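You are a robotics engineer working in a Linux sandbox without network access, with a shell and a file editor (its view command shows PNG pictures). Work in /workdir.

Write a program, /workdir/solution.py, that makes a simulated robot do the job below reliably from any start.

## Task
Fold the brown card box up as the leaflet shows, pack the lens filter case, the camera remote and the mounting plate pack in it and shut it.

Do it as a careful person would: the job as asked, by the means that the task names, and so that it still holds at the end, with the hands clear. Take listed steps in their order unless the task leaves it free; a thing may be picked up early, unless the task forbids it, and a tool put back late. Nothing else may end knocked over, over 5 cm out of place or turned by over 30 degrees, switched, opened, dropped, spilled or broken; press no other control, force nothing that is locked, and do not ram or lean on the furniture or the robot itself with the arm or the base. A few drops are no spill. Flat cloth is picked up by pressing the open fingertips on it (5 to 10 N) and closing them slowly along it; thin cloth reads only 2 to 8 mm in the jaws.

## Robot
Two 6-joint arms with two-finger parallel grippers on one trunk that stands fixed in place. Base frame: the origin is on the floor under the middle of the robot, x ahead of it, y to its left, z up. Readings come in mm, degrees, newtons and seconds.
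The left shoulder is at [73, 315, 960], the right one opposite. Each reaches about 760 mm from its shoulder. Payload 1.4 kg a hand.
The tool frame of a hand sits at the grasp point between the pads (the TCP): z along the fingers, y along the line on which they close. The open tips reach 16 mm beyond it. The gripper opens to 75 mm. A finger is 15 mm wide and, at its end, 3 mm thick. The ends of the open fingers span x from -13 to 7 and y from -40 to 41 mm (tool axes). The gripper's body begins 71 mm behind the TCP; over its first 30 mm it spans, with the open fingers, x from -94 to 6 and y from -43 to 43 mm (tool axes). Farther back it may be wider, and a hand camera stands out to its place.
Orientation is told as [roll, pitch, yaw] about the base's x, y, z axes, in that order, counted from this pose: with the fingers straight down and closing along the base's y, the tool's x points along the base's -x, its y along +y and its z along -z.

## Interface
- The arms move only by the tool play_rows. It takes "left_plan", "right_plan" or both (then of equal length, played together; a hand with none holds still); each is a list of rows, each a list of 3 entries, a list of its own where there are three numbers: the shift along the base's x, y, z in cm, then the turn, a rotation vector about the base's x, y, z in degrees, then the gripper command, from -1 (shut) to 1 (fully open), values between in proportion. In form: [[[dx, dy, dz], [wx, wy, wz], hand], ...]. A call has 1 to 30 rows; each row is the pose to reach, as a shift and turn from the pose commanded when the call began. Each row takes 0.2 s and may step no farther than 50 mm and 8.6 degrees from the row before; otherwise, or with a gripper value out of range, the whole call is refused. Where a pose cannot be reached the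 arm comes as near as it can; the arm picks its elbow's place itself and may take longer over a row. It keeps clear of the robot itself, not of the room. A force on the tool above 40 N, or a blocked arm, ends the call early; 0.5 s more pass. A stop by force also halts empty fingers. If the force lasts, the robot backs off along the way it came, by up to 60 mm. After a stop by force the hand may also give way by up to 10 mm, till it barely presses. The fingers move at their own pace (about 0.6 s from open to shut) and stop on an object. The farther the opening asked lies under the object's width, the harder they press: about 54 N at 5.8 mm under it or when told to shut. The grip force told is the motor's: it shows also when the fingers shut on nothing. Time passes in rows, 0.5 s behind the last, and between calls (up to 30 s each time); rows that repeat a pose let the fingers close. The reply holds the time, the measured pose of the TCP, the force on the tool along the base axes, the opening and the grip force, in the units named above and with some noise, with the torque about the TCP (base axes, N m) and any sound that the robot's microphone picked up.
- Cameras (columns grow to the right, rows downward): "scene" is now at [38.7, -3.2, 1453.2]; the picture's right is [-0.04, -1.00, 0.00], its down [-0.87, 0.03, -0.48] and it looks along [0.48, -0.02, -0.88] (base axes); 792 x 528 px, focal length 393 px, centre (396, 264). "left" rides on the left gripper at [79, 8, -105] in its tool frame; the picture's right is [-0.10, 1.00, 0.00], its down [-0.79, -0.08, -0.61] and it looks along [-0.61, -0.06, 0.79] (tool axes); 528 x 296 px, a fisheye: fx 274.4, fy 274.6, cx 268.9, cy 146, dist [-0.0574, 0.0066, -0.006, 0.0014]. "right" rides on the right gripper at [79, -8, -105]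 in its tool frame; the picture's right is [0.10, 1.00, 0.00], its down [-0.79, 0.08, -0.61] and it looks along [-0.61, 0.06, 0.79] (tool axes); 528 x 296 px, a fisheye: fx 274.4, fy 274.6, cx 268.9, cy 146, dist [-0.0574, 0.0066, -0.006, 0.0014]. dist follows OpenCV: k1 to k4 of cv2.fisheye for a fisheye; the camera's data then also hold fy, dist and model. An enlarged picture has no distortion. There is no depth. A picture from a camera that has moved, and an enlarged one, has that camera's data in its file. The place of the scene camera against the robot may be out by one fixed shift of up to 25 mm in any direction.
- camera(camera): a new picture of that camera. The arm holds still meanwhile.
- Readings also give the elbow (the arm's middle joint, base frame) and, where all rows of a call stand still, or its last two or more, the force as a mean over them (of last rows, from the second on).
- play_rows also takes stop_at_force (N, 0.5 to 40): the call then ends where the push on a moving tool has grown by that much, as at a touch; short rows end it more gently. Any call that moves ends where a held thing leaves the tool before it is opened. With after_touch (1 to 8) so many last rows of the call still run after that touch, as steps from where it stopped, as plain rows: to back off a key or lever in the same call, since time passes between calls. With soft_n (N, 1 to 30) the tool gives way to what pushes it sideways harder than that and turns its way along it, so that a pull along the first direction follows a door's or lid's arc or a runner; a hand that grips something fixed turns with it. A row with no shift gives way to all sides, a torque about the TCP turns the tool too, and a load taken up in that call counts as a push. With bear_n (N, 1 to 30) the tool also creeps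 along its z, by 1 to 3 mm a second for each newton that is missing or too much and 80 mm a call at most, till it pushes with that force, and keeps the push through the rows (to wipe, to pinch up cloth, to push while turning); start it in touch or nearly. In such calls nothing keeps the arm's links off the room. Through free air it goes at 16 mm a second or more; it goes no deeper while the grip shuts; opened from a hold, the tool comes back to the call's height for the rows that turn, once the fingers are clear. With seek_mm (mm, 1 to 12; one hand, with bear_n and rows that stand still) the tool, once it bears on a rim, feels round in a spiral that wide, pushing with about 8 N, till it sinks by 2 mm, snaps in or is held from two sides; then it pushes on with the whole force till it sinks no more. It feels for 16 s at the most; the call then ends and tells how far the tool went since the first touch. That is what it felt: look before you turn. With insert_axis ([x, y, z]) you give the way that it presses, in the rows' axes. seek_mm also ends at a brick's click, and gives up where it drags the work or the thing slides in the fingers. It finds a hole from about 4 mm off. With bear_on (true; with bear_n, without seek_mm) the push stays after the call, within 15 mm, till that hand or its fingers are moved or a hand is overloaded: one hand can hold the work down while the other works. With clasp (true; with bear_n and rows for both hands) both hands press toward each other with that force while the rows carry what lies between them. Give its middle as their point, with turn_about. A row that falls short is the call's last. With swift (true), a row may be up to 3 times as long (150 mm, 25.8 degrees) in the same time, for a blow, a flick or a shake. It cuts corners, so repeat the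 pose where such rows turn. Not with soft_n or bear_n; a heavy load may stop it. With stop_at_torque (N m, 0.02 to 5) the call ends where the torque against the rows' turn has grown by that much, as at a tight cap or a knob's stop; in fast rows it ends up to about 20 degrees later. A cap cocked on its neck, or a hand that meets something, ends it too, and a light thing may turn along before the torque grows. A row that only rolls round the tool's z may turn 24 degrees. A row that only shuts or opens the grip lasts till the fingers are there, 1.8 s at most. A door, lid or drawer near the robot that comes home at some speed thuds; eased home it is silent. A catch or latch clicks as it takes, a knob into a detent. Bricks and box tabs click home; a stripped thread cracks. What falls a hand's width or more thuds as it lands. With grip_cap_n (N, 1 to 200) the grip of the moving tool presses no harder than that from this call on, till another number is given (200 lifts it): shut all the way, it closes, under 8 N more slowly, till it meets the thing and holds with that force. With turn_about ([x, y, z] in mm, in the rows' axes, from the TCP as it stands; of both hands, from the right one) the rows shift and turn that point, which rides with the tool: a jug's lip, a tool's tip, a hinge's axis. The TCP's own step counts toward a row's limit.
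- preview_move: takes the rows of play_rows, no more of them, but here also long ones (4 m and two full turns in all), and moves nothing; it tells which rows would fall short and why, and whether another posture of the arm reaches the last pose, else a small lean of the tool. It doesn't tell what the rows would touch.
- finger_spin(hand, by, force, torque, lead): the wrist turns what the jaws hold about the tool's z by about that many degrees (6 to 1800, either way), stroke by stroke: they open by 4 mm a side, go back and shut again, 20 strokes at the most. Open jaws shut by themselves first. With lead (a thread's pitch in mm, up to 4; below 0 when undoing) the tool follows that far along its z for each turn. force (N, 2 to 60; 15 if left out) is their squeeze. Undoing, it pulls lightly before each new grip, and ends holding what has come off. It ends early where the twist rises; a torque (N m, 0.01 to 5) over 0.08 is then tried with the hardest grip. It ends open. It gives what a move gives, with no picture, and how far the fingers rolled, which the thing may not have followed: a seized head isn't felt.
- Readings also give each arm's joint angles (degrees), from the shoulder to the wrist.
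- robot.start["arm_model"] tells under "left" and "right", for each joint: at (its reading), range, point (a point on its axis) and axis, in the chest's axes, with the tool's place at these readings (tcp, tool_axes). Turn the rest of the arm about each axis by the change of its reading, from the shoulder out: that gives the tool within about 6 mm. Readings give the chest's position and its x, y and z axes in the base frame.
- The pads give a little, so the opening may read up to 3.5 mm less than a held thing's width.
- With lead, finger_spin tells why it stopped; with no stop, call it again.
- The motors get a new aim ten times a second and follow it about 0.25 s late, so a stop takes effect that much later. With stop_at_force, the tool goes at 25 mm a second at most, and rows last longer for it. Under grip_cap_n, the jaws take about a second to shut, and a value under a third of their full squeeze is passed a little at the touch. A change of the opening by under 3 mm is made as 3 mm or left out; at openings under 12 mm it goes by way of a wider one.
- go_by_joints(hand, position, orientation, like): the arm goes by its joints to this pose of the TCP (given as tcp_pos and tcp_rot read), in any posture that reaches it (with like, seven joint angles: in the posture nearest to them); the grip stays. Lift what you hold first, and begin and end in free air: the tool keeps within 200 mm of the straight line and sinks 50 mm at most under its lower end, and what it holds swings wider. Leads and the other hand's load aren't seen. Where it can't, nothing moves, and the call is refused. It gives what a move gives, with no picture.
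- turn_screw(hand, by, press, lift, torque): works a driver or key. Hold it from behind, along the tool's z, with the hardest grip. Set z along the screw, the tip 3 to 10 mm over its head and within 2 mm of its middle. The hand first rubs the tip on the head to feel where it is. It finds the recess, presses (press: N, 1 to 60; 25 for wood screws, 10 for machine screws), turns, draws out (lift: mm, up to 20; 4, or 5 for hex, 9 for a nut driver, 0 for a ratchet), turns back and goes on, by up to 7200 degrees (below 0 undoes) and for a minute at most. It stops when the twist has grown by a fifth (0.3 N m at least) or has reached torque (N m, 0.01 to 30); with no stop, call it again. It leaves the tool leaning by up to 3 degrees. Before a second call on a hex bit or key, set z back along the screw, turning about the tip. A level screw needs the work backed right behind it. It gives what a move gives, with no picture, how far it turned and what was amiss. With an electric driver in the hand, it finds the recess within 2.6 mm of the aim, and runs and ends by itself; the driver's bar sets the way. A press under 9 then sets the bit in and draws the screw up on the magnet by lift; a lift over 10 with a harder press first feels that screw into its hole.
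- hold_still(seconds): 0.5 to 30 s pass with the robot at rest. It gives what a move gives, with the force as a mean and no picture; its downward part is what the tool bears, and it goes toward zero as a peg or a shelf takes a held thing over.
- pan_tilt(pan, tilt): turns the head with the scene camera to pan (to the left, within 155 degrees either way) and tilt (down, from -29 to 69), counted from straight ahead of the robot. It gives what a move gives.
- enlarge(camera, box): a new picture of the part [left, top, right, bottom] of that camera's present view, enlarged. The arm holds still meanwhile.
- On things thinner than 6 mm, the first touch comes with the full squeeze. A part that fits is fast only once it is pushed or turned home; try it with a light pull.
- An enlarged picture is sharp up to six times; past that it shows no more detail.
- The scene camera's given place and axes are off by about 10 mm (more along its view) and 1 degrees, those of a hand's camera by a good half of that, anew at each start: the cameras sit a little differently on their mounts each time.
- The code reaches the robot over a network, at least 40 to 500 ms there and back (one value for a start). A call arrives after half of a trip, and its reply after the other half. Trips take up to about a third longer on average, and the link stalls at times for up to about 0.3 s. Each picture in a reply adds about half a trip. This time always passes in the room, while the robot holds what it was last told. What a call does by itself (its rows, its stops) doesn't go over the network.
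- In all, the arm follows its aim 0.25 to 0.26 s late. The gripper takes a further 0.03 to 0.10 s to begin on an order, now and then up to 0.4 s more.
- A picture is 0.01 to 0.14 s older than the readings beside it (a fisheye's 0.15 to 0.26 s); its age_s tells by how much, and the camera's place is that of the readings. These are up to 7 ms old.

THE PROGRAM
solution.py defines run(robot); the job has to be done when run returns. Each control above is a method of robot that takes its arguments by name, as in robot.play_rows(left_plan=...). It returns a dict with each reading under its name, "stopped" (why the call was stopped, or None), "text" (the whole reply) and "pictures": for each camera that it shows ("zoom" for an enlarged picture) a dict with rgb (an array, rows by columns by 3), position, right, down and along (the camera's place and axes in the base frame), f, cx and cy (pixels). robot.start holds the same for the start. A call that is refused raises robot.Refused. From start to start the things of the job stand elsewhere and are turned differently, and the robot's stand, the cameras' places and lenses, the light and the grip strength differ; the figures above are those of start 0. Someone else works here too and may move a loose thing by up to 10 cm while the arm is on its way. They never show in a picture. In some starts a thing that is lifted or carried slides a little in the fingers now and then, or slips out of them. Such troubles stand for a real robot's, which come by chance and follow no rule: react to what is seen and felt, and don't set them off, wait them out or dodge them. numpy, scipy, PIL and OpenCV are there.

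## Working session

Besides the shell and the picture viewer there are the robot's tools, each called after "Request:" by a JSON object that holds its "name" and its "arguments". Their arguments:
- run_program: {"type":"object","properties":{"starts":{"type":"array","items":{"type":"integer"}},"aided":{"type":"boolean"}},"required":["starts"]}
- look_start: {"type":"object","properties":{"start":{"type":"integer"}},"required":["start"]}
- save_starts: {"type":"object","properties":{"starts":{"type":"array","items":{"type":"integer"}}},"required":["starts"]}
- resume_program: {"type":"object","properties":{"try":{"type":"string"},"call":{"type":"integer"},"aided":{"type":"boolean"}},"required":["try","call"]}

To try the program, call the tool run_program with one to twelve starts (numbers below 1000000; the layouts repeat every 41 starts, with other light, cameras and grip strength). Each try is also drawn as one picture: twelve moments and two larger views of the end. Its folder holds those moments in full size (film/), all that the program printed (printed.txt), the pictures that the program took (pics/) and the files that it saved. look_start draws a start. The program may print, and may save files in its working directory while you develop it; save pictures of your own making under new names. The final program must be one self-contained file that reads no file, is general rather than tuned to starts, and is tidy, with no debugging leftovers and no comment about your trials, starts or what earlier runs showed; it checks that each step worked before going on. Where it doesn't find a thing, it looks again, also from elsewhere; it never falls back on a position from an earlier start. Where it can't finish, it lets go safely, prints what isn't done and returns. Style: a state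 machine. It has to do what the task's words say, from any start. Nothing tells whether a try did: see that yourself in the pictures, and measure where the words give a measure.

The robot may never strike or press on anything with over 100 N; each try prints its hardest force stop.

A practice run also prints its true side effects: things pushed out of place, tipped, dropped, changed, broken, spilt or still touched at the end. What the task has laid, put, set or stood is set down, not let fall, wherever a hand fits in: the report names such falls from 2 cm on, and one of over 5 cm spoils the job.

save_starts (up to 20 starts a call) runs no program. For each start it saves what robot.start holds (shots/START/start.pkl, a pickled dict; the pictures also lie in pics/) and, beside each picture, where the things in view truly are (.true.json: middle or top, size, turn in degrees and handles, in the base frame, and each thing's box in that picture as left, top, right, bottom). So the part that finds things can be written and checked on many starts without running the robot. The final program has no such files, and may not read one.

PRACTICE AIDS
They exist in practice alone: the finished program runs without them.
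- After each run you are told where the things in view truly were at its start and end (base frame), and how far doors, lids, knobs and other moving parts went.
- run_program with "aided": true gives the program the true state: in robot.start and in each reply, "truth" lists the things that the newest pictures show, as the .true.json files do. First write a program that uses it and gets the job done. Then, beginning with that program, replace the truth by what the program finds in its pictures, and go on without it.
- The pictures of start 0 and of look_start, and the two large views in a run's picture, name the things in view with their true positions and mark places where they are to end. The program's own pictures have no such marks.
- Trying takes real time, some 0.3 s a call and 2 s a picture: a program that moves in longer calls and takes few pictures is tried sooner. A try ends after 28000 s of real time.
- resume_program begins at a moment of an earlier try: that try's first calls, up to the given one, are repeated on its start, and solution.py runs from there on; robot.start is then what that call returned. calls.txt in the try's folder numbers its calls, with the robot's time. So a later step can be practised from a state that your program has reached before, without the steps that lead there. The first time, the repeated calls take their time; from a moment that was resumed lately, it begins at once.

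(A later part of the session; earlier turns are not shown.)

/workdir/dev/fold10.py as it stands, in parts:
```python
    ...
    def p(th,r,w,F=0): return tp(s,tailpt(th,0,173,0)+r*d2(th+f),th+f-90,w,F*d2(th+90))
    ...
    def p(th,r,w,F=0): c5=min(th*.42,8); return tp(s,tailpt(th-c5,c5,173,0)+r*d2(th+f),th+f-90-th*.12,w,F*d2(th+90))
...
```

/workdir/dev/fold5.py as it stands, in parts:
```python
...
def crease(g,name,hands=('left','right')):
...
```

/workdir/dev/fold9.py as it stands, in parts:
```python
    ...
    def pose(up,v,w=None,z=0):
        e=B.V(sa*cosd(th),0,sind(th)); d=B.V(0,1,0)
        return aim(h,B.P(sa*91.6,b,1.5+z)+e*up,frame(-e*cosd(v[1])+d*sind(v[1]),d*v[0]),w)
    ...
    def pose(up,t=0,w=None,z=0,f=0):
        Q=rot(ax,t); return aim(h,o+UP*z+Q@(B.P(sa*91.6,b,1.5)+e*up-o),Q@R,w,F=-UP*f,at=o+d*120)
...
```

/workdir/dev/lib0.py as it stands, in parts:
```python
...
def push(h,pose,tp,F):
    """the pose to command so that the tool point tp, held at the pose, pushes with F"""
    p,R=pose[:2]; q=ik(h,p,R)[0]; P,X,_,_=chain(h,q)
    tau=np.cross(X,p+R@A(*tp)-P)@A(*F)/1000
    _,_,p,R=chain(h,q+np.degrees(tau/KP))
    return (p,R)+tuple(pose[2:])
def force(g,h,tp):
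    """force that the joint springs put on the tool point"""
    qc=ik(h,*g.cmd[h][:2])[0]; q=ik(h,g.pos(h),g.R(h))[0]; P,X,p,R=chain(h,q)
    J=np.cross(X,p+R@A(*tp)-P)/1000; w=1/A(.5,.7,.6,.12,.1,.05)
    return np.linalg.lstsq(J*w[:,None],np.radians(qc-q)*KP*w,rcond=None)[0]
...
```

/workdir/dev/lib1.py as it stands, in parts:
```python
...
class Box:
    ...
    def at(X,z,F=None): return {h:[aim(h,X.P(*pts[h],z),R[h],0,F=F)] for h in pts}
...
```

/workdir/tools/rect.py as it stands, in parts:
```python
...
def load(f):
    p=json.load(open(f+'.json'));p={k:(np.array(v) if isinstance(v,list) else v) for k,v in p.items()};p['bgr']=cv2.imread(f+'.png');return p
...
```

View /workdir/view/a.png

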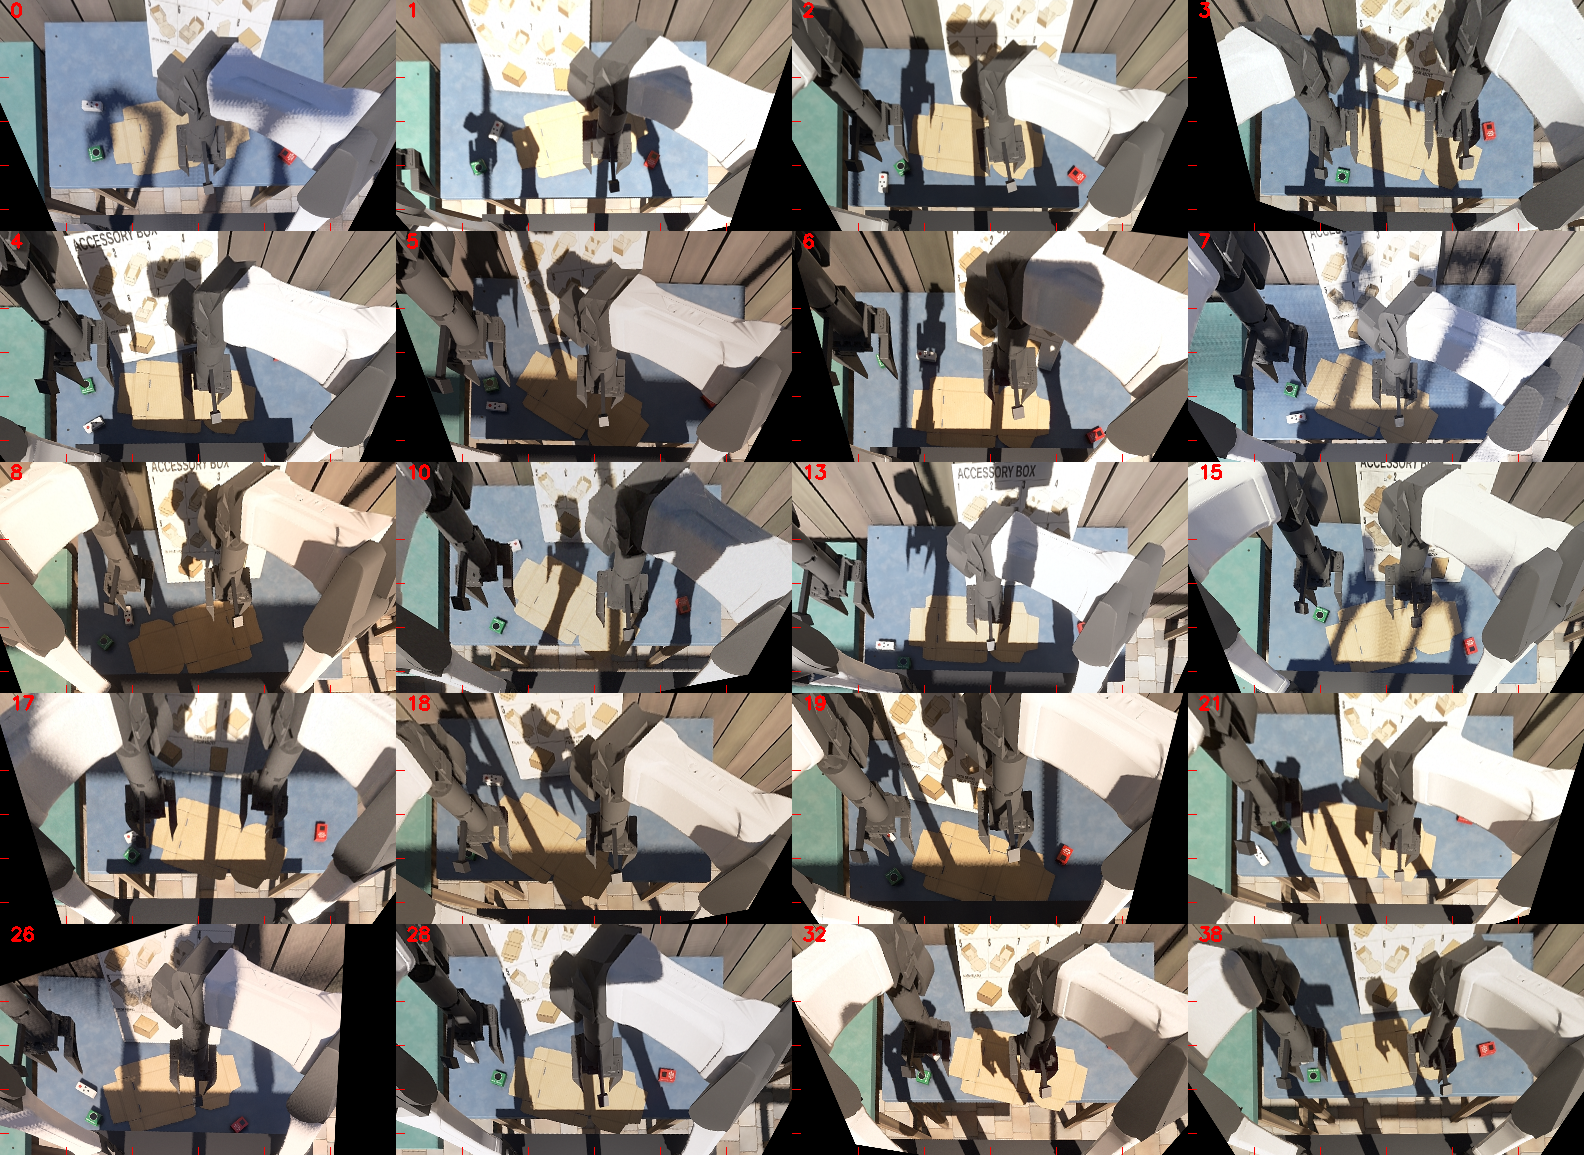

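```bash
mkdir -p /workdir/src; cd /workdir; cat > src/a_geometry.py <<'E'
"""Fold a card mailer box from its flat blank, pack three things in it and shut it.

Lengths are in mm, angles in degrees, forces in N. The box frame has its origin in the middle of
the box's floor, b towards the front wall and a across it, away from the robot.
"""
import cv2
import numpy as np
from scipy import ndimage, optimize
from scipy.spatial.transform import Rotation

TABLE = 740.0
HANDS = ("left", "right")


# ---------------------------------------------------------------------------------------------
# Geometry
# ---------------------------------------------------------------------------------------------

def vec(*values):
    return np.array(values, float)


UP = vec(0, 0, 1)
FINGERS_DOWN = np.diag([-1.0, 1.0, -1.0])


def sind(angle):
    return np.sin(np.radians(angle))


def cosd(angle):
    return np.cos(np.radians(angle))


def atand(y, x):
    return np.degrees(np.arctan2(y, x))


def wrap(angle, period=360):
    return (angle + period / 2) % period - period / 2


def length(v):
    return np.linalg.norm(v, axis=-1)


def unit(v):
    return v / length(v)[..., None]


def turn(axis, angle):
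    """Rotation matrices about the x, y or z axis (0, 1, 2)."""
    i, j = (axis + 1) % 3, (axis + 2) % 3
    matrix = np.zeros(np.shape(angle) + (3, 3))
    matrix[..., axis, axis] = 1
    matrix[..., i, i] = matrix[..., j, j] = cosd(angle)
    matrix[..., j, i] = sind(angle)
    matrix[..., i, j] = -sind(angle)
    return matrix


def frame(z, x):
    """Tool axes with the fingers along z and the hand's camera towards x."""
    z = unit(z)
    x = unit(x - z * (z @ x))
    return np.stack([x, np.cross(z, x), z], axis=1)


def angle_between(first, second):
    cosine = ((first * second).sum(axis=(-1, -2)) - 1) / 2
    return np.degrees(np.arccos(np.clip(cosine, -1, 1)))


class Place:
    """A place and heading on the table."""

    def __init__(self, x, y, yaw):
        self.x, self.y, self.yaw = float(x), float(y), float(yaw)
        self.origin = vec(x, y, TABLE)
        self.axes = turn(2, yaw)

    def point(self, a, b, z=0):
        return self.origin + self.axes @ vec(a, b, z)

    def vector(self, a, b, z=0):
        return self.axes @ vec(a, b, z)

    def world(self, points):
        return self.origin + points @ self.axes.T

    def local(self, points):
        return (points - self.origin) @ self.axes

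    def towards(self, other, share):
        x, y, _ = self.origin + share * (other.origin - self.origin)
        return Place(x, y, self.yaw + share * wrap(other.yaw - self.yaw))

    def near(self, other, distance, angle):
        return (length(self.origin - other.origin) < distance
                and abs(wrap(self.yaw - other.yaw)) < angle)


# ---------------------------------------------------------------------------------------------
# Arm model
# ---------------------------------------------------------------------------------------------

SHOULDER = {"left": vec(60, 300, 960), "right": vec(60, -300, 960)}
WRIST_TO_TOOL = vec(44, 0, 166.3)
TIP = vec(0, 0, 16)
JOINT_STIFFNESS = vec(80, 80, 80, 10, 10, 10)
JOINT_FRICTION = vec(0.5, 0.9, 0.7, 0.12, 0.1, 0.05)


def inverse_kinematics(hand, position, axes):
    """Joint angles for tool poses, and the margin that is left to the arm's limits."""
    wrist = position - axes @ WRIST_TO_TOOL - SHOULDER[hand]
    j1 = atand(wrist[..., 1], wrist[..., 0])
    tool = turn(2, -j1) @ axes
    x, z = tool[..., 0], tool[..., 2]
    j5 = np.degrees(np.arcsin(np.clip(z[..., 1], -1, 1)))
    pitch = atand(-z[..., 2], z[..., 0])
    unrolled = -turn(1, pitch)[..., 2]
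    j6 = atand((x * np.cross(z, unrolled)).sum(-1), (x * unrolled).sum(-1))
    out = length(wrist[..., :2]) - 20 - 74 * cosd(pitch)
    rise = wrist[..., 2] + 74 * sind(pitch)
    upper, fore = 264.0, np.hypot(245, 60)
    spare = upper + fore - np.hypot(out, rise)
    span = np.clip(np.hypot(out, rise), 20, upper + fore - 1e-6)

    def corner(side, opposite):
        return np.degrees(np.arccos((side**2 + span**2 - opposite**2) / (2 * side * span)))

    j2 = 90 - atand(rise, out) - corner(upper, fore)
    forearm = atand(rise, out) - corner(fore, upper) - atand(60, 245)
    j3, j4 = 90 - forearm - j2, pitch + forearm
    margin = np.min([spare, 175 - j3, 88 - abs(j4), 88 - abs(j5), 118 - abs(j6)], axis=0)
    return np.stack([j1, j2, j3, j4, j5, j6], axis=-1), margin


def forward_kinematics(hand, joints):
    """The joints' places and axes, and the tool's pose."""
    links = ((2, 0, (20, 0, 0)), (1, 0, (0, 0, 264)), (1, -90, (245, 0, 60)),
             (1, 0, (74, 0, 0)), (2, 0, (0, 0, 0)), (0, 0, (0, 0, 0)))
    place = SHOULDER[hand] + 0 * joints[..., :3]
    axes, places, directions = np.eye(3), [], []
    for index, (axis, offset, link) in enumerate(links):
        axes = axes @ turn(axis, joints[..., index] + offset)
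        places.append(place)
        directions.append(axes[..., axis])
        place = place + axes @ vec(*link)
    axes = axes @ turn(1, 90)
    return np.stack(places, -2), np.stack(directions, -2), place + axes @ WRIST_TO_TOOL, axes


def loaded(hand, position, axes, force, at):
    """The pose to command so that the soft arm, held at a pose, pushes with a force at a point."""
    joints = inverse_kinematics(hand, position, axes)[0]
    places, directions, free, free_axes = forward_kinematics(hand, joints)
    torque = (np.cross(directions, at[..., None, :] - places) * force[..., None, :]).sum(-1) / 1000
    _, _, bent, bent_axes = forward_kinematics(hand, joints + np.degrees(torque / JOINT_STIFFNESS))
    return position + bent - free, bent_axes @ np.swapaxes(free_axes, -1, -2) @ axes


def strain(hand, tips, axes):
    """A cost for rows of fingertip poses: nearness to the limits, and friction felt at the tool."""
    position = tips - axes @ TIP
    joints, margin = inverse_kinematics(hand, position, axes)
    places, directions, tool, _ = forward_kinematics(hand, joints)
    levers = np.cross(directions, tool[..., None, :] - places) / 1000
    jacobian = np.concatenate([levers, directions], axis=-1) + 1e-6 * np.eye(6)
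    friction = length(abs(np.linalg.inv(jacobian)[..., :3, :]) @ JOINT_FRICTION).max(-1)
    margin = margin.min(-1)
    return np.minimum(friction, 30) + 0.3 * np.maximum(0, 20 - margin) + 5 * np.maximum(0, 3 - margin)


def sag(hand, tip, axes, force, at):
    """How far the command has to lie from a pose for that force, in degrees or their like."""
    position = tip - axes @ TIP
    commanded, commanded_axes = loaded(hand, position, axes, force, at)
    return np.maximum(length(commanded - position) / 6, angle_between(commanded_axes, axes))
E
cat > tools/maps.py <<'E'
import sys,time; sys.path.insert(0,'src')
from a_geometry import *
def handR(inw,phi,beta,cam):
    t=np.cross(UP,inw)*cam
    return frame(-(UP*cosd(phi)+inw*sind(phi))*cosd(beta)-t*sind(beta),t)
HINGE={'near':((-91.6,0),(1,0),59,55),'far':((91.6,0),(-1,0),59,55),'fwing':((87,-255),(-1,0),47,25),'nwing':((-87,-255),(1,0),47,25),'flap':((0,-323.7),(0,1),50,45),'inner':((0,157.4),(0,-1),58,20),'front':((-42,91.6),(0,-1),59,0),'back':((0,-91.6),(0,1),59,0)}
def variants(name,keys,betas=(0,10,-10,20,-20,30,-30),load=None,cams=(1,-1)):
    pt,inw,L,span=HINGE[name]; inw=vec(*inw,0); t=np.cross(UP,inw); P=[];R=[];C=[];LD=[]
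    for k in((-1,0,1) if span else (0,)):
        c=vec(*pt,0)+t*span*k
        for cam in cams:
            for b in betas:
                P.append([c+inw*u+UP*z for ph,u,z in keys]); R.append([handR(inw,ph,b,cam) for ph,u,z in keys]); C.append(abs(b)*.15+abs(k))
                if load: LD.append((c+inw*load[0],inw*4-UP*load[1]))
    return np.array(P),np.array(R),np.array(C),np.array(LD)
def earv(sa,sb):
    P=[];R=[];C=[]; o=vec(sa*91.6,sb*88.4,1.5); d0=vec(0,sb,0)
    for c in(1,-1):
        for b in(0,10,-10,20,-20):
            for t in(78,85,92,99):
                e=vec(sa*cosd(t),0,sind(t)); p=[];r=[]
                for psi,up in((20,85),(20,35),(75,35),(151,35),(75,85)):
                    d=d0*cosd(psi)+vec(-sa*sind(t),0,cosd(t))*sind(psi); r.append(frame(-e*cosd(b)+d*sind(b),d*c)); p.append(o+e*up+d*40)
                P.append(p);R.append(r);C.append(abs(b)*.3+abs(t-85)*.3)
    return np.array(P),np.array(R),np.array(C),np.array([])
def cost(V,h,x,y,yaw):
    P,R,C,LD=V; B=Place(x,y,yaw); c=strain(h,B.world(P),B.axes@R)+C
    if len(LD): c=c+np.maximum(0,sag(h,B.world(P[:,-1]),B.axes@R[:,-1],LD[:,1]@B.axes.T,B.world(LD[:,0]))-15)
    return c.min()
def ops(n):
    L=HINGE[n][2]; r=L-20; u1=min(75-L*cosd(80)-6,L+8)
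    return dict(pry=variants(n,((-4,-30,0),(18,-26,10),(38,-23,18)),load=(15,20)),grasp=variants(n,((0,-25,0),(0,0,r),(0,0,90)),betas=(0,10,-10,20,-20)),over=variants(n,((0,0,r),(0,0,90),(48,r*sind(48),r*cosd(48))),betas=(0,10,-10,20,-20)),deep=variants(n,((0,u1-37,0),(0,u1-37,80),(32,u1-32,22),(32,u1-10,10)),load=(u1-5,17)))
def show(title,Vs,h,xs,ys,yaws):
    print(title,h,'cols x',list(xs),'per yaw',list(yaws))
    for y in ys: print('%4d '%y+' | '.join(' '.join('%2d'%min(99,max(cost(V,h,x,y,w) for V in Vs)) for x in xs) for w in yaws))
if __name__=='__main__':
    xs=range(370,531,30); ys=(250,190,130,70); yaws=(-10,0,10,20)
    o=ops('near'); show('near pry,grasp',[o['pry'],o['grasp']],'left',xs,ys,yaws); show('near over',[o['over']],'left',xs,ys,yaws)
    o=ops('far'); show('far all',[o['pry'],o['grasp'],o['over']],'left',xs,ys,yaws)
    show('ears',[earv(a,b) for a in(1,-1) for b in(1,-1)],'left',xs,ys,yaws)
    o=ops('inner'); show('inner',[o['pry'],o['grasp']],'left',xs,ys,yaws)
    show('front',[variants('front',((-30,-80,118),(-68,-100,78),(-68,10,65),(-20,22,38),(0,20,10)),betas=(0,),cams=(-1,))],'left',xs,ys,yaws)
E
time python3 tools/maps.py
```

```text
near pry,grasp left cols x [370, 400, 430, 460, 490, 520] per yaw [-10, 0, 10, 20]
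 250 13 11 11 13 17 22 | 13 10 10 12 15 20 | 12 11 10 10 13 16 | 11 10 10 11 12 15
 190 12 11 11 14 18 37 | 12 11 10 12 15 19 | 11 11 11 11 13 15 | 10 10 10 11 12 14
 130 12 10 12 15 18 30 | 11 11 11 13 14 18 | 10 10 11 12 14 16 |  9  9 11 11 13 14
  70 11 11 13 15 19 35 | 10 12 13 14 15 18 | 10 11 12 13 15 17 |  9 10 11 12 13 15
near over left cols x [370, 400, 430, 460, 490, 520] per yaw [-10, 0, 10, 20]
 250 15 29 68 99 99 99 | 13 17 54 99 99 99 | 12 15 26 72 99 99 | 13 14 15 28 75 99
 190 16 33 77 99 99 99 | 14 16 47 99 99 99 | 13 14 17 53 99 99 | 12 14 15 17 40 93
 130 16 39 89 99 99 99 | 15 16 45 99 99 99 | 14 15 16 37 89 99 | 12 14 17 28 55 61
  70 17 53 99 99 99 99 | 16 17 46 99 99 99 | 14 18 38 41 77 99 | 12 13 16 22 99 99
far all left cols x [370, 400, 430, 460, 490, 520] per yaw [-10, 0, 10, 20]
 250 20 24 32 99 99 99 | 20 23 30 76 99 99 | 19 23 26 38 99 99 | 17 20 24 29 40 99
 190 21 25 38 99 99 99 | 21 24 29 61 99 99 | 19 22 26 32 84 99 | 16 19 23 29 33 54
 130 23 27 49 99 99 99 | 22 25 30 60 99 99 | 18 22 28 31 50 99 | 15 18 24 32 35 42
  70 26 31 83 99 99 99 | 24 28 32 61 99 99 | 19 26 32 35 45 99 | 15 19 26 32 39 44
ears left cols x [370, 400, 430, 460, 490, 520] per yaw [-10, 0, 10, 20]
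 250 10 12 13 14 17 32 | 10 12 14 15 18 40 | 11 12 14 16 22 99 | 12 14 16 19 33 99
 190 12 13 14 16 21 45 | 12 14 15 17 31 99 | 14 15 17 20 53 99 | 16 18 20 25 95 99
 130 13 15 17 21 72 99 | 15 17 19 31 99 99 | 18 20 23 42 99 99 | 25 31 37 75 99 99
  70 17 19 31 99 99 99 | 20 23 43 99 99 99 | 35 36 77 99 99 99 | 74 80 98 99 99 99
inner left cols x [370, 400, 430, 460, 490, 520] per yaw [-10, 0, 10, 20]
 250  8  9 10 12 15 19 |  8  8  9 10 11 13 |  8  8  8  9 10 11 |  8  8  8  9  9 10
 190  8  8  9 11 12 15 |  8  8  8 10 10 11 |  7  8  8  9 10 11 |  8  7  8  9 10 11
 130  8  8  9 10 11 14 |  8  8  9 10 11 12 |  8  8  9 10 11 12 |  8  8  8  9 11 12
  70  9  9 10 11 12 14 |  8  9 10 11 12 13 |  8  9 10 11 12 13 | 10  9 10 11 12 13
front left cols x [370, 400, 430, 460, 490, 520] per yaw [-10, 0, 10, 20]
 250 99 99 99 99 99 99 | 99 99 99 99 99 99 | 80 96 99 99 99 99 | 15 18 23 29 38 51
 190 99 99 99 99 99 99 | 82 99 99 99 99 99 | 14 21 33 50 72 99 | 11 11 10 10 10 11
 130 97 99 99 99 99 99 | 15 33 56 87 99 99 | 10 10 11 12 13 15 | 10  9  9  9  9  9
  70 33 63 99 99 99 99 | 10 11 12 15 26 78 |  9  9  9  9  9 11 | 11 10 10  9  9 10
real	0m1.874s
user	0m1.691s
sys	0m0.150s
```

```bash
cd /workdir; cat > /tmp/m.py <<'E'
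import sys; sys.path.insert(0,'tools')
from maps import *
xs=range(370,551,30); ys=(170,110,50,-10); yaws=(-20,-10,0,10)
for n in('nwing','fwing','flap'):
    o=ops(n)
    for k in (('pry','grasp'),('over',),('deep',))[:2 if n=='flap' else 3]: show(n+' '+'+'.join(k),[o[x] for x in k],'right',xs,ys,yaws)
E
python3 /tmp/m.py
```

```text
nwing pry+grasp right cols x [370, 400, 430, 460, 490, 520, 550] per yaw [-20, -10, 0, 10]
 170  8  9  9 10 11 12 13 |  9  9 10 12 13 14 16 | 10 12 13 15 16 18 35 | 12 14 17 23 92 99 99
 110  8  8  8  9 10 11 12 | 10 10 10 10 12 13 16 | 11 11 11 12 15 18 43 | 11 13 17 24 85 99 99
  50 11 11 10 10 10 10 12 | 12 12 11 11 11 13 14 | 12 10 10 12 16 20 63 | 11 13 15 37 98 99 99
 -10 14 13 12 11 10 10 11 | 15 13 12 10 10 12 16 | 13 10 11 13 17 38 98 | 11 12 14 21 56 99 99
nwing over right cols x [370, 400, 430, 460, 490, 520, 550] per yaw [-20, -10, 0, 10]
 170  9 10 11 12 13 18 29 | 12 12 16 20 60 52 99 | 17 17 35 90 99 99 99 | 63 99 99 99 99 99 99
 110  8  9 10 12 13 17 33 | 11 12 15 16 18 54 99 | 13 16 35 88 99 99 99 | 51 99 99 99 99 99 99
  50  9  9 11 12 14 18 20 | 11 13 13 15 24 72 99 | 13 16 41 92 99 99 99 | 49 99 99 99 99 99 99
 -10 10 10 11 13 14 15 21 | 11 11 13 17 44 96 99 | 12 18 55 99 99 99 99 | 40 82 99 99 99 99 99
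nwing deep right cols x [370, 400, 430, 460, 490, 520, 550] per yaw [-20, -10, 0, 10]
 170  8  9 10 11 12 13 15 |  9 11 12 13 15 18 25 | 12 13 15 16 20 73 99 | 14 18 29 99 99 99 99
 110  8  8  9 10 11 12 14 |  9 10 11 12 14 16 18 | 11 12 12 15 21 76 99 | 14 18 29 99 99 99 99
  50 10 10  9  9 10 12 13 | 11 10 11 12 13 14 19 | 10 10 12 17 23 99 99 | 13 16 43 99 99 99 99
 -10 12 11 10 10 10 12 14 | 12 10  9 10 13 17 23 |  9 10 13 18 47 99 99 | 12 15 23 81 99 99 99
fwing pry+grasp right cols x [370, 400, 430, 460, 490, 520, 550] per yaw [-20, -10, 0, 10]
 170  9 11 13 17 23 29 35 | 15 18 23 31 35 40 91 | 24 28 32 53 99 99 99 | 34 99 99 99 99 99 99
 110  9 11 13 16 20 27 34 | 14 17 21 28 30 36 99 | 21 25 29 51 99 99 99 | 29 82 99 99 99 99 99
  50 10 11 13 16 20 26 31 | 14 16 20 25 28 39 99 | 20 23 28 51 99 99 99 | 27 50 99 99 99 99 99
 -10 11 12 14 16 20 26 29 | 15 17 20 24 29 55 99 | 19 22 29 63 99 99 99 | 26 37 99 99 99 99 99
fwing over right cols x [370, 400, 430, 460, 490, 520, 550] per yaw [-20, -10, 0, 10]
 170  9  9 10 12 13 14 17 | 10 11 12 14 16 19 25 | 12 14 15 18 37 99 99 | 14 19 85 99 99 99 99
 110  8  9  9 10 12 13 15 |  9 10 11 13 14 16 21 | 10 11 13 15 31 99 99 | 11 16 38 99 99 99 99
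  50  9  8  8  9 10 12 14 |  8  9 10 11 12 15 23 |  8  9 10 14 31 99 99 | 10 13 30 99 99 99 99
 -10 10  9  8  8  9 11 13 |  9  8  8  9 11 15 34 |  8  9 10 14 34 99 99 |  9 12 20 97 99 99 99
fwing deep right cols x [370, 400, 430, 460, 490, 520, 550] per yaw [-20, -10, 0, 10]
 170  9  9 10 13 15 20 25 | 11 13 16 19 25 31 34 | 17 20 26 28 31 53 99 | 25 27 35 99 99 99 99
 110  8  9 10 12 14 17 23 | 11 13 15 18 22 28 30 | 16 18 22 25 29 51 99 | 22 24 31 93 99 99 99
  50  9 10 11 12 14 17 21 | 12 13 15 17 21 25 28 | 16 18 20 24 28 58 99 | 20 22 29 69 99 99 99
 -10 10 11 12 13 15 17 21 | 13 14 16 18 21 25 29 | 16 18 20 23 31 89 99 | 19 21 26 40 99 99 99
flap pry+grasp right cols x [370, 400, 430, 460, 490, 520, 550] per yaw [-20, -10, 0, 10]
 170 11 11 11 12 13 14 15 | 10 10 11 12 13 14 15 | 10 10 12 12 13 14 15 | 11 11 12 13 14 17 20
 110 11 10 10 10 11 12 13 |  9  9  9 10 11 12 13 |  9  9 10 11 12 13 13 |  9 10 11 12 13 15 18
  50 10  9  9  8  9 10 11 |  8  8  8  9 10 11 12 |  8  8  9 10 11 11 12 |  8  9 10 11 12 14 17
 -10  9  8  7  8  8  9 10 |  7  7  8  8  9 10 11 |  7  8  8  9 10 11 12 |  8  9 10 11 12 16 20
flap over right cols x [370, 400, 430, 460, 490, 520, 550] per yaw [-20, -10, 0, 10]
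 170 14 15 16 18 19 29 51 | 15 16 17 19 23 51 99 | 13 13 14 15 18 25 68 | 13 13 14 15 17 22 64
 110 12 13 14 16 17 20 33 | 11 12 12 13 14 16 20 | 11 12 12 13 14 15 17 | 11 12 12 13 14 15 17
  50  9 10 11 12 12 13 15 |  9 10 11 11 12 13 14 |  9 10 10 12 12 13 14 | 10 10 11 12 12 13 14
 -10  8  8  8  9 11 12 13 |  8  8  9 10 11 12 13 |  8  9  9 10 11 12 13 |  9  9 10 11 12 13 14
```

```bash
cd /workdir; cat runs/*/log.txt | grep '^  !' | sed -E 's/^  ! [0-9]+ //; s/[-0-9.]+/N/g' | cut -c1-250 | sort | uniq -c | sort -rn | head -30; grep -h REFUSED runs/*/log.txt | cut -c1-250 | sort | uniq -c | head; cat runs/066_start14/log.txt | cut -c1-200 | tail -32; cat runs/066_start14/pics/503_zoom.json
```

```text
     51 right hand out of reach, approached as far as the arm can: row N (row N: the arm would meet the robot's body; short by N mm and N degrees)
     20 stopped in row N (right hand): the arm was blocked (hand on something outside); the commanded pose is now the measured one
      8 stopped in row N (right hand): the force on the tool passed its limit at N N (the readings are from after the stop); the commanded pose is now the measured one
      6 stopped in row N (left hand): the held thing left the tool; the commanded pose is now the measured one
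      6 right hand out of reach, approached as far as the arm can: row N (row N: the arm would meet the other arm; short by N mm and N degrees)
      5 stopped in row N (left hand): the arm was blocked (hand on something outside); the commanded pose is now the measured one
      4 stopped in row N (left hand): the force on the tool passed its limit at N N (the readings are from after the stop); the commanded pose is now the measured one
      3 the left forearm leant on something, up to N N
      3 right hand out of reach, approached as far as the arm can: row N (row N: joint N at its end (N is at the shoulder); short by N mm and N degrees)
      2 left hand out of reach, approached as far as the arm can: row N (row N: the arm would meet the other arm; short by N mm and N degrees)
      1 the right forearm leant on something, up to N N
      1 stopped in row N (right hand): the held thing left the tool; the commanded pose is now the measured one
      1 heard: click, click
      7 REFUSED it found no way there; nothing moved
choose -1 0 27.2 9.4
6 grip [ 6.3 -1.1 27.6] [-2.7 -1.1 27.6] phi 0.1 w 9.0 gf 32.5 F [-0.1 -0.7  0.6] T 0.06 [423.0, 134.0] y-1 t0 bw=34 fw=90 iw=97 lbe=87 llw=91 ls=89 l=10 lf~80 rbe=87 rlw=92 rs=90 wt=83
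choose 1 20 21.5 10.1
9 behind [-218.4    0.9   54.3] [-229.6    1.1   26.5] phi -68.0 w 30.0 gf 0.0 F [ 0.1 -1.2 -0.1] T 0.04 [423.0, 135.0] y-1 t0 bw~34 fw=90 iw=97 lbe=87 llw=91 ls=89 l=10 lf=80 rbe=87 rlw=92 rs=90 wt=8
10 up [ 19.    6.1 121.2] [ 2.3  5.2 50. ] phi -76.7 w 73.1 gf 0.0 F [-1.6  0.2 -0.1] T 0.01 [423.0, 135.0] y-1 t0 bw=90 fw=90 iw=97 lbe=90 llw=91 ls=89 l=17 lf~80 rbe=90 rlw=92 rs=90 wt=83
13 roll [29.7 -2.8 48. ] [-0.4 -2.8 27.3] phi -34.7 w 36.5 gf 0.9 F [-0.9  0.5 -0.3] T 0.05 [424.0, 132.0] y-2 t0 bw=90 fw=90 iw=97 lbe=90 llw=91 ls=89 l=20 lf=80 rbe=90 rlw=92 rs=90 wt=82
14 c5 52 [ 46.    2.  103.5] [-0.6  2.  47.1] phi -50.4 w 73.1 gf 0.4 F [-2.7 -0.2  2.2] T -0.15 [424.0, 133.0] y-2 t0 bw=90 fw=90 iw=97 lbe=90 llw=91 ls=89 l=54 lf=80 rbe=90 rlw=92 rs=90 wt=82
18 c5 57 [47.4  1.7 96.8] [-4.3  2.3 45.1] phi -45.0 w 73.1 gf 0.9 F [-0.1 -0.   2.5] T -0.09 [424.0, 133.0] y-2 t0 bw=90 fw=90 iw=97 lbe=90 llw=91 ls=89 l=61 lf=78 rbe=90 rlw=92 rs=90 wt=82
20 poke [46.3 -3.  70.5] [46.3 -3.  70.5] phi -39.6 w 0.0 gf 40.6 F [-2.2  1.  -1.1] T -0.01 [422.0, 142.0] y-2 t0 bw=90 fw=90 iw=97 lbe=90 llw=91 ls=89 l=58 lf=129 rbe=90 rlw=92 rs=90 wt=82
20 poke [57.   4.6 98.8] [ 4.   3.8 48.6] phi -43.5 w 73.1 gf 0.5 F [-2.9 -0.7  3.6] T -0.21 [422.0, 142.0] y-2 t0 bw=90 fw=90 iw=97 lbe=90 llw=91 ls=89 l=58 lf=129 rbe=90 rlw=92 rs=90 wt=82
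22 in [69.2  3.1 97.2] [ 8.8  1.9 56. ] phi -34.3 w 73.1 gf 0.8 F [-2.8  0.1  5.8] T -0.25 [423.0, 152.0] y-2 t0 bw=90 fw=90 iw=97 lbe=90 llw=91 ls=89 l=59 lf=130 rbe=90 rlw=92 rs=90 wt=82
22 in [34.3 -3.2 69.6] [34.3 -3.2 69.6] phi -39.2 w 0.0 gf 41.0 F [-1.  -1.3 -0.9] T -0.03 [423.0, 152.0] y-2 t0 bw=90 fw=90 iw=97 lbe=90 llw=91 ls=89 l=59 lf=130 rbe=90 rlw=92 rs=90 wt=82
23 in [80.   1.8 96.2] [15.6  0.3 61.7] phi -28.2 w 73.1 gf 0.7 F [-4.1  0.6  8.1] T -0.30 [424.0, 162.0] y-1 t0 bw=90 fw=90 iw=97 lbe=90 llw=91 ls=89 l=60 lf=136 rbe=90 rlw=92 rs=90 wt=82
23 in [28.8 -2.3 68.9] [28.8 -2.3 68.9] phi -39.1 w 0.0 gf 41.2 F [-0.7 -1.8 -2.3] T -0.06 [424.0, 162.0] y-1 t0 bw=90 fw=90 iw=97 lbe=90 llw=91 ls=89 l=60 lf=136 rbe=90 rlw=92 rs=90 wt=82
24 down [72.1  2.6 69.2] [ 2.2  2.9 46.9] phi -17.7 w 73.3 gf 1.3 F [-0.2 -0.8  7.5] T -0.32 [423.0, 159.0] y-1 t0 bw=88 fw=90 iw=97 lbe=90 llw=91 ls=90 l=94 lf=92 rbe=90 rlw=92 rs=90 wt=82
26 press [72.5  5.1 66. ] [ 1.2  5.1 48.7] phi -13.6 w 73.3 gf 1.9 F [-1.7  0.1 15.6] T -0.63 [423.0, 159.0] y-1 t0 bw=88 fw=90 iw=97 lbe=90 llw=91 ls=90 l=94 lf=92 rbe=90 rlw=92 rs=90 wt=82
27 off [62.3  3.1 87.3] [-8.5  3.4 69.1] phi -14.4 w 73.1 gf 0.0 F [ 0.4 -1.4 -0.4] T -0.01 [423.0, 159.0] y-1 t0 bw=88 fw=90 iw=97 lbe=90 llw=91 ls=90 l=94 lf=86 rbe=90 rlw=92 rs=90 wt=82
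29 off [ 60.3   3.9 205.2] [-10.6   4.2 187.4] phi -14.1 w 73.1 gf 0.0 F [-1.7  1.6 -1.4] T -0.00 [423.0, 159.0] y-1 t0 bw=88 fw=90 iw=97 lbe=90 llw=91 ls=90 l=94 lf=86 rbe=90 rlw=92 rs=90 wt=82
look [423.0, 159.0] y-1 t0 bw~88 fw=90 iw=97 lbe~90 llw~91 ls~90 l=94 lf=86 rbe~90 rlw=92 rs=90 wt=82
{"position": [38.9, 3.2, 1453.4], "right": [0.0377, -0.9993, 0.0], "down": [-0.8738, -0.033, -0.4851], "along": [0.4847, 0.0183, -0.8745], "f": 1606.2, "cx": 678.9, "cy": 256.6, "age_s": 0.022}
```

```bash
cd /workdir; python3 - <<'E'
import re
s=open('src/a_geometry.py').read()
s=s.replace("import cv2\n","import re\n\nimport cv2\n")
open('src/a_geometry.py','w').write(s)
E
cat > src/b_rig.py <<'E'


# ---------------------------------------------------------------------------------------------
# Robot interface
# ---------------------------------------------------------------------------------------------

class Stuck(Exception):
    """The job cannot go on."""


class Pose:
    """A command for one hand. Parts that are None stay as they were."""

    def __init__(self, position=None, axes=None, width=None):
        self.position, self.axes, self.width = position, axes, width

    def after(self, former):
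        return Pose(former.position if self.position is None else self.position,
                    former.axes if self.axes is None else self.axes,
                    former.width if self.width is None else self.width)

    def raised(self, height, width=None):
        return Pose(self.position + UP * height, self.axes, self.width if width is None else width)


def jaws(width):
    return Pose(width=width)


def aim(hand, tip, axes, width=None, force=None, at=None):
    """The command that puts the middle of the fingertips at a point, pushing with a force."""
    position = tip - axes @ TIP
    if force is not None and np.any(force):
        position, axes = loaded(hand, position, axes, force, tip if at is None else at)
    return Pose(position, axes, width)


PARKED = {"left": Pose(vec(250, 480, 1000), FINGERS_DOWN, 75),
          "right": Pose(vec(250, -480, 1000), FINGERS_DOWN, 75)}


class Rig:
    """Moves the arms to absolute poses.

    When the blank lies the other way round, the rig is mirrored: left and right change places in
    all that is commanded and read, and the rest of the program sees the same job as ever.
    """

    def __init__(self, robot):
        self.robot = robot
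        self.reading = robot.start
        self.sign = 1
        self.sounds = ""
        self.command = {hand: self.measured(hand, self.width(hand)) for hand in HANDS}

    def mirror(self):
        self.sign = -self.sign
        flip = np.diag([1.0, -1.0, 1.0])
        self.command = {other: Pose(flip @ pose.position, flip @ pose.axes @ flip, pose.width)
                        for other, pose in zip(HANDS[::-1], map(self.command.get, HANDS))}

    def real(self, hand):
        return hand if self.sign > 0 else HANDS[hand == "left"]

    def polar(self, v):
        return np.asarray(v, float) * (1, self.sign, 1)

    def axial(self, v):
        return np.asarray(v, float) * (self.sign, 1, self.sign)

    def read(self, hand, name):
        return self.reading[f"{self.real(hand)}_{name}"]

    def position(self, hand):
        return self.polar(self.read(hand, "tcp_pos"))

    def axes(self, hand):
        angles = self.axial(self.read(hand, "tcp_rot"))
        return Rotation.from_euler("xyz", angles, degrees=True).as_matrix() @ FINGERS_DOWN

    def tip(self, hand):
        return self.position(hand) + self.axes(hand) @ TIP

    def force(self, hand):
        return self.polar(self.read(hand, "ft_force"))

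    def torque(self, hand):
        return self.axial(self.read(hand, "ft_torque"))

    def width(self, hand):
        return self.read(hand, "opening")

    def squeeze(self, hand):
        return self.read(hand, "grasp_force")

    def measured(self, hand, width):
        return Pose(self.position(hand), self.axes(hand), width)

    def call(self, control, **arguments):
        reply = getattr(self.robot, control)(**arguments)
        if "left_tcp_pos" in reply:
            self.reading = reply
        self.sounds += " ".join(re.findall(r"heard: (.*)", reply["text"]))
        return reply

    def wait(self, seconds):
        self.call("hold_still", seconds=seconds)

    def travel(self, hand, pose):
        """Go through free air by the joints, or along a straight line if the robot finds no way."""
        angles = Rotation.from_matrix(pose.axes @ FINGERS_DOWN).as_euler("xyz", degrees=True)
        try:
            self.call("go_by_joints", hand=self.real(hand), position=self.polar(pose.position).tolist(),
                      orientation=self.axial(angles).tolist())
            self.command[hand] = Pose(pose.position, pose.axes).after(self.command[hand])
        except self.robot.Refused:
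            self.move(**{hand: [Pose(pose.position, pose.axes)]})

    def park(self, *hands):
        for hand in hands or HANDS:
            if length(self.position(hand) - PARKED[hand].position) > 30:
                self.travel(hand, PARKED[hand])

    def rows(self, paths, step, swing):
        """Cut the hands' paths into rows that the robot accepts."""
        rows = [{hand: self.command[hand] for hand in paths}]
        for index in range(max(map(len, paths.values()))):
            start = rows[-1]
            goal = {hand: path[min(index, len(path) - 1)].after(start[hand]) for hand, path in paths.items()}
            shifts = {hand: goal[hand].position - start[hand].position for hand in paths}
            turns = {hand: Rotation.from_matrix(goal[hand].axes @ start[hand].axes.T).as_rotvec()
                     for hand in paths}
            need = max(max(length(shifts[hand]) / step, np.degrees(length(turns[hand])) / swing)
                       for hand in paths)
            count = max(1, int(np.ceil(need - 1e-6)))
            for share in np.arange(1, count + 1) / count:
                rows.append({hand: Pose(start[hand].position + share * shifts[hand],
                                        Rotation.from_rotvec(share * turns[hand]).as_matrix() @ start[hand].axes,
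                                        goal[hand].width) for hand in paths})
        return rows[1:]

    def encode(self, hand, pose):
        start = self.command[hand]
        twist = Rotation.from_matrix(pose.axes @ start.axes.T).as_rotvec(degrees=True)
        return [self.polar((pose.position - start.position) / 10).tolist(), self.axial(twist).tolist(),
                float(np.clip(pose.width / 37.5 - 1, -1, 1))]

    def move(self, step=30, swing=7, rest=0, **options):
        """Play paths (left=[...], right=[...]) and rest for some rows. False if an arm was stopped."""
        paths = {hand: options.pop(hand) for hand in HANDS if hand in options}
        rows = self.rows(paths, step, swing)
        rows += rows[-1:] * rest
        while rows:
            batch, rows = rows[:30], rows[30:]
            plans = {f"{self.real(hand)}_plan": [self.encode(hand, row[hand]) for row in batch] for hand in paths}
            reply = self.call("play_rows", **plans, **options)
            stop = re.search(r"stopped in row (\d+)", reply["text"])
            if not stop and "out of reach" not in reply["text"]:
                self.command.update(batch[-1])
                continue
            done = min(int(stop.group(1)), len(batch)) if stop else len(batch)
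            self.command.update({hand: self.measured(hand, batch[done - 1][hand].width) for hand in paths})
            if "left the tool" not in reply["text"]:
                return False
            rows = batch[done - 1:] + rows
            rows = self.rows({hand: [row[hand] for row in rows] for hand in paths}, 49, 8.5)
        return True

    def settle(self, hand, pose, times=1):
        """Take out the arm's droop at a pose in free air, and tell how far the command now leads."""
        for _ in range(times):
            error = pose.position - self.position(hand)
            if length(error) < 1.5:
                break
            command = self.command[hand]
            self.move(**{hand: [Pose(command.position + error, pose.axes @ self.axes(hand).T @ command.axes)]})
        return self.command[hand].position - pose.position

    def lift(self, hand, height, width=None):
        self.move(**{hand: [self.measured(hand, self.command[hand].width).raised(height, width)]}, step=25)


class Plane:
    """A hand at work in the upright plane across a crease.

    u runs inward from the crease and z up from the table. Roll tips the hand's body inward. Side
    tells at which end of the crease the hand's camera is, and lean tips the hand that way.
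    """

    def __init__(self, rig, hand, origin, inward, side=1, lean=0):
        self.rig, self.hand, self.origin, self.inward = rig, hand, origin, inward
        self.side, self.lean = side, lean
        self.along = np.cross(UP, inward)
        self.bias = vec(0, 0, 0)
        self.level = 0.0

    def point(self, u, z):
        return self.origin + self.inward * u + UP * z

    def axes(self, roll):
        camera = self.along * self.side
        body = (UP * cosd(roll) + self.inward * sind(roll)) * cosd(self.lean) + camera * sind(self.lean)
        return frame(-body, camera)

    def pose(self, u, z, roll, width, finger=0, push=(0, 0), at=None):
        """The fingertips' middle, or a point that lies `finger` inward of it, at (u, z)."""
        axes = self.axes(roll + self.level)
        tip = self.point(u, z) + self.bias - finger * self.side * axes[:, 1]
        force = self.inward * push[0] + UP * push[1]
        return aim(self.hand, tip, axes, width, force, self.point(*((u, z) if at is None else at)))

    def span(self, inner, outer, push=(0, 0), at=None):
        """The two fingertips at the given points."""
        gap = inner - outer
        return self.pose(*(inner + outer) / 2, -atand(gap[1], gap[0]), length(gap), push=push, at=at)

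    def straddle(self, u, z, roll, width, push=(0, 0)):
        """The outer fingertip at (u, z)."""
        return self.span(vec(u, z) + width * vec(cosd(roll), -sind(roll)), vec(u, z), push)

    def where(self, finger=0):
        tip = self.rig.tip(self.hand) + finger * self.side * self.rig.axes(self.hand)[:, 1] - self.origin
        return vec(tip @ self.inward, tip[2])

    def roll(self):
        return np.degrees(np.arcsin(-self.side * self.rig.axes(self.hand)[2, 1]))

    def width(self):
        return self.rig.width(self.hand)

    def pressure_centre(self):
        """How far inward of the fingertips' middle the table's reaction acts."""
        return -1000 * (self.rig.torque(self.hand) @ self.along) / max(self.rig.force(self.hand)[2], 3)

    def go(self, *poses, **options):
        return self.rig.move(**{self.hand: poses}, **options)

    def arrive(self, above, ready, times=1):
        """Travel to one pose, go on to the next and take out the droop there."""
        self.rig.travel(self.hand, above)
        self.go(ready, rest=1, grip_cap_n=200)
        self.bias = self.bias + self.rig.settle(self.hand, ready, times)

    def keys(self, keys):
        return (np.array([self.point(u, z) for u, z, _ in keys]),
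                np.array([self.axes(roll) for _, _, roll in keys]))
E
python3 - <<'E'
import sys; sys.path.insert(0,'/workdir/src')
exec(open('/workdir/src/a_geometry.py').read()+open('/workdir/src/b_rig.py').read())
for side in(1,-1):
    p=Plane(None,'left',vec(400,0,740),vec(1,0,0),side); print(side,p.axes(0)[:,1],p.axes(30)[:,1])
E
cat runs/066_start14/calls.txt | head -3; python3 - <<'E'
import pickle
s=pickle.load(open('/workdir/shots/14/start.pkl','rb')); print([k for k in s]); print(s['text'][:300])
E
```

```text
1 [1. 0. 0.] [ 0.8660254  0.        -0.5      ]
-1 [-1.  0.  0.] [-0.8660254  0.         0.5      ]
1 1.4 s go_by_joints
2 2.9 s go_by_joints
3 4.1 s play_rows
['stopped', 'text', 'clock', 'left_tcp_pos', 'left_tcp_rot', 'left_ft_force', 'left_ft_torque', 'left_opening', 'left_grasp_force', 'left_joint angles', 'left_elbow', 'right_tcp_pos', 'right_tcp_rot', 'right_ft_force', 'right_ft_torque', 'right_opening', 'right_grasp_force', 'right_joint angles', 'right_elbow', 'chest position', 'chest axes', 'head pan, tilt', 'pictures', 'arm_model']
clock: 0.0
left_tcp_pos: [341.1, 196.0, 950.8]
left_tcp_rot: [-0.4, 0.1, -0.2]
left_ft_force: [-0.7, -0.2, 0.0]
left_ft_torque: [-0.03, 0.0, -0.03]
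left_opening: 75.0
left_grasp_force: 0.1
left_joint angles: [17.5, 15.4, 0.0, 93.7, 70.9, 89.6, 17.4]
left_elbow: [145.9, 272.8, 1215.0]
right_tcp_pos: 
```

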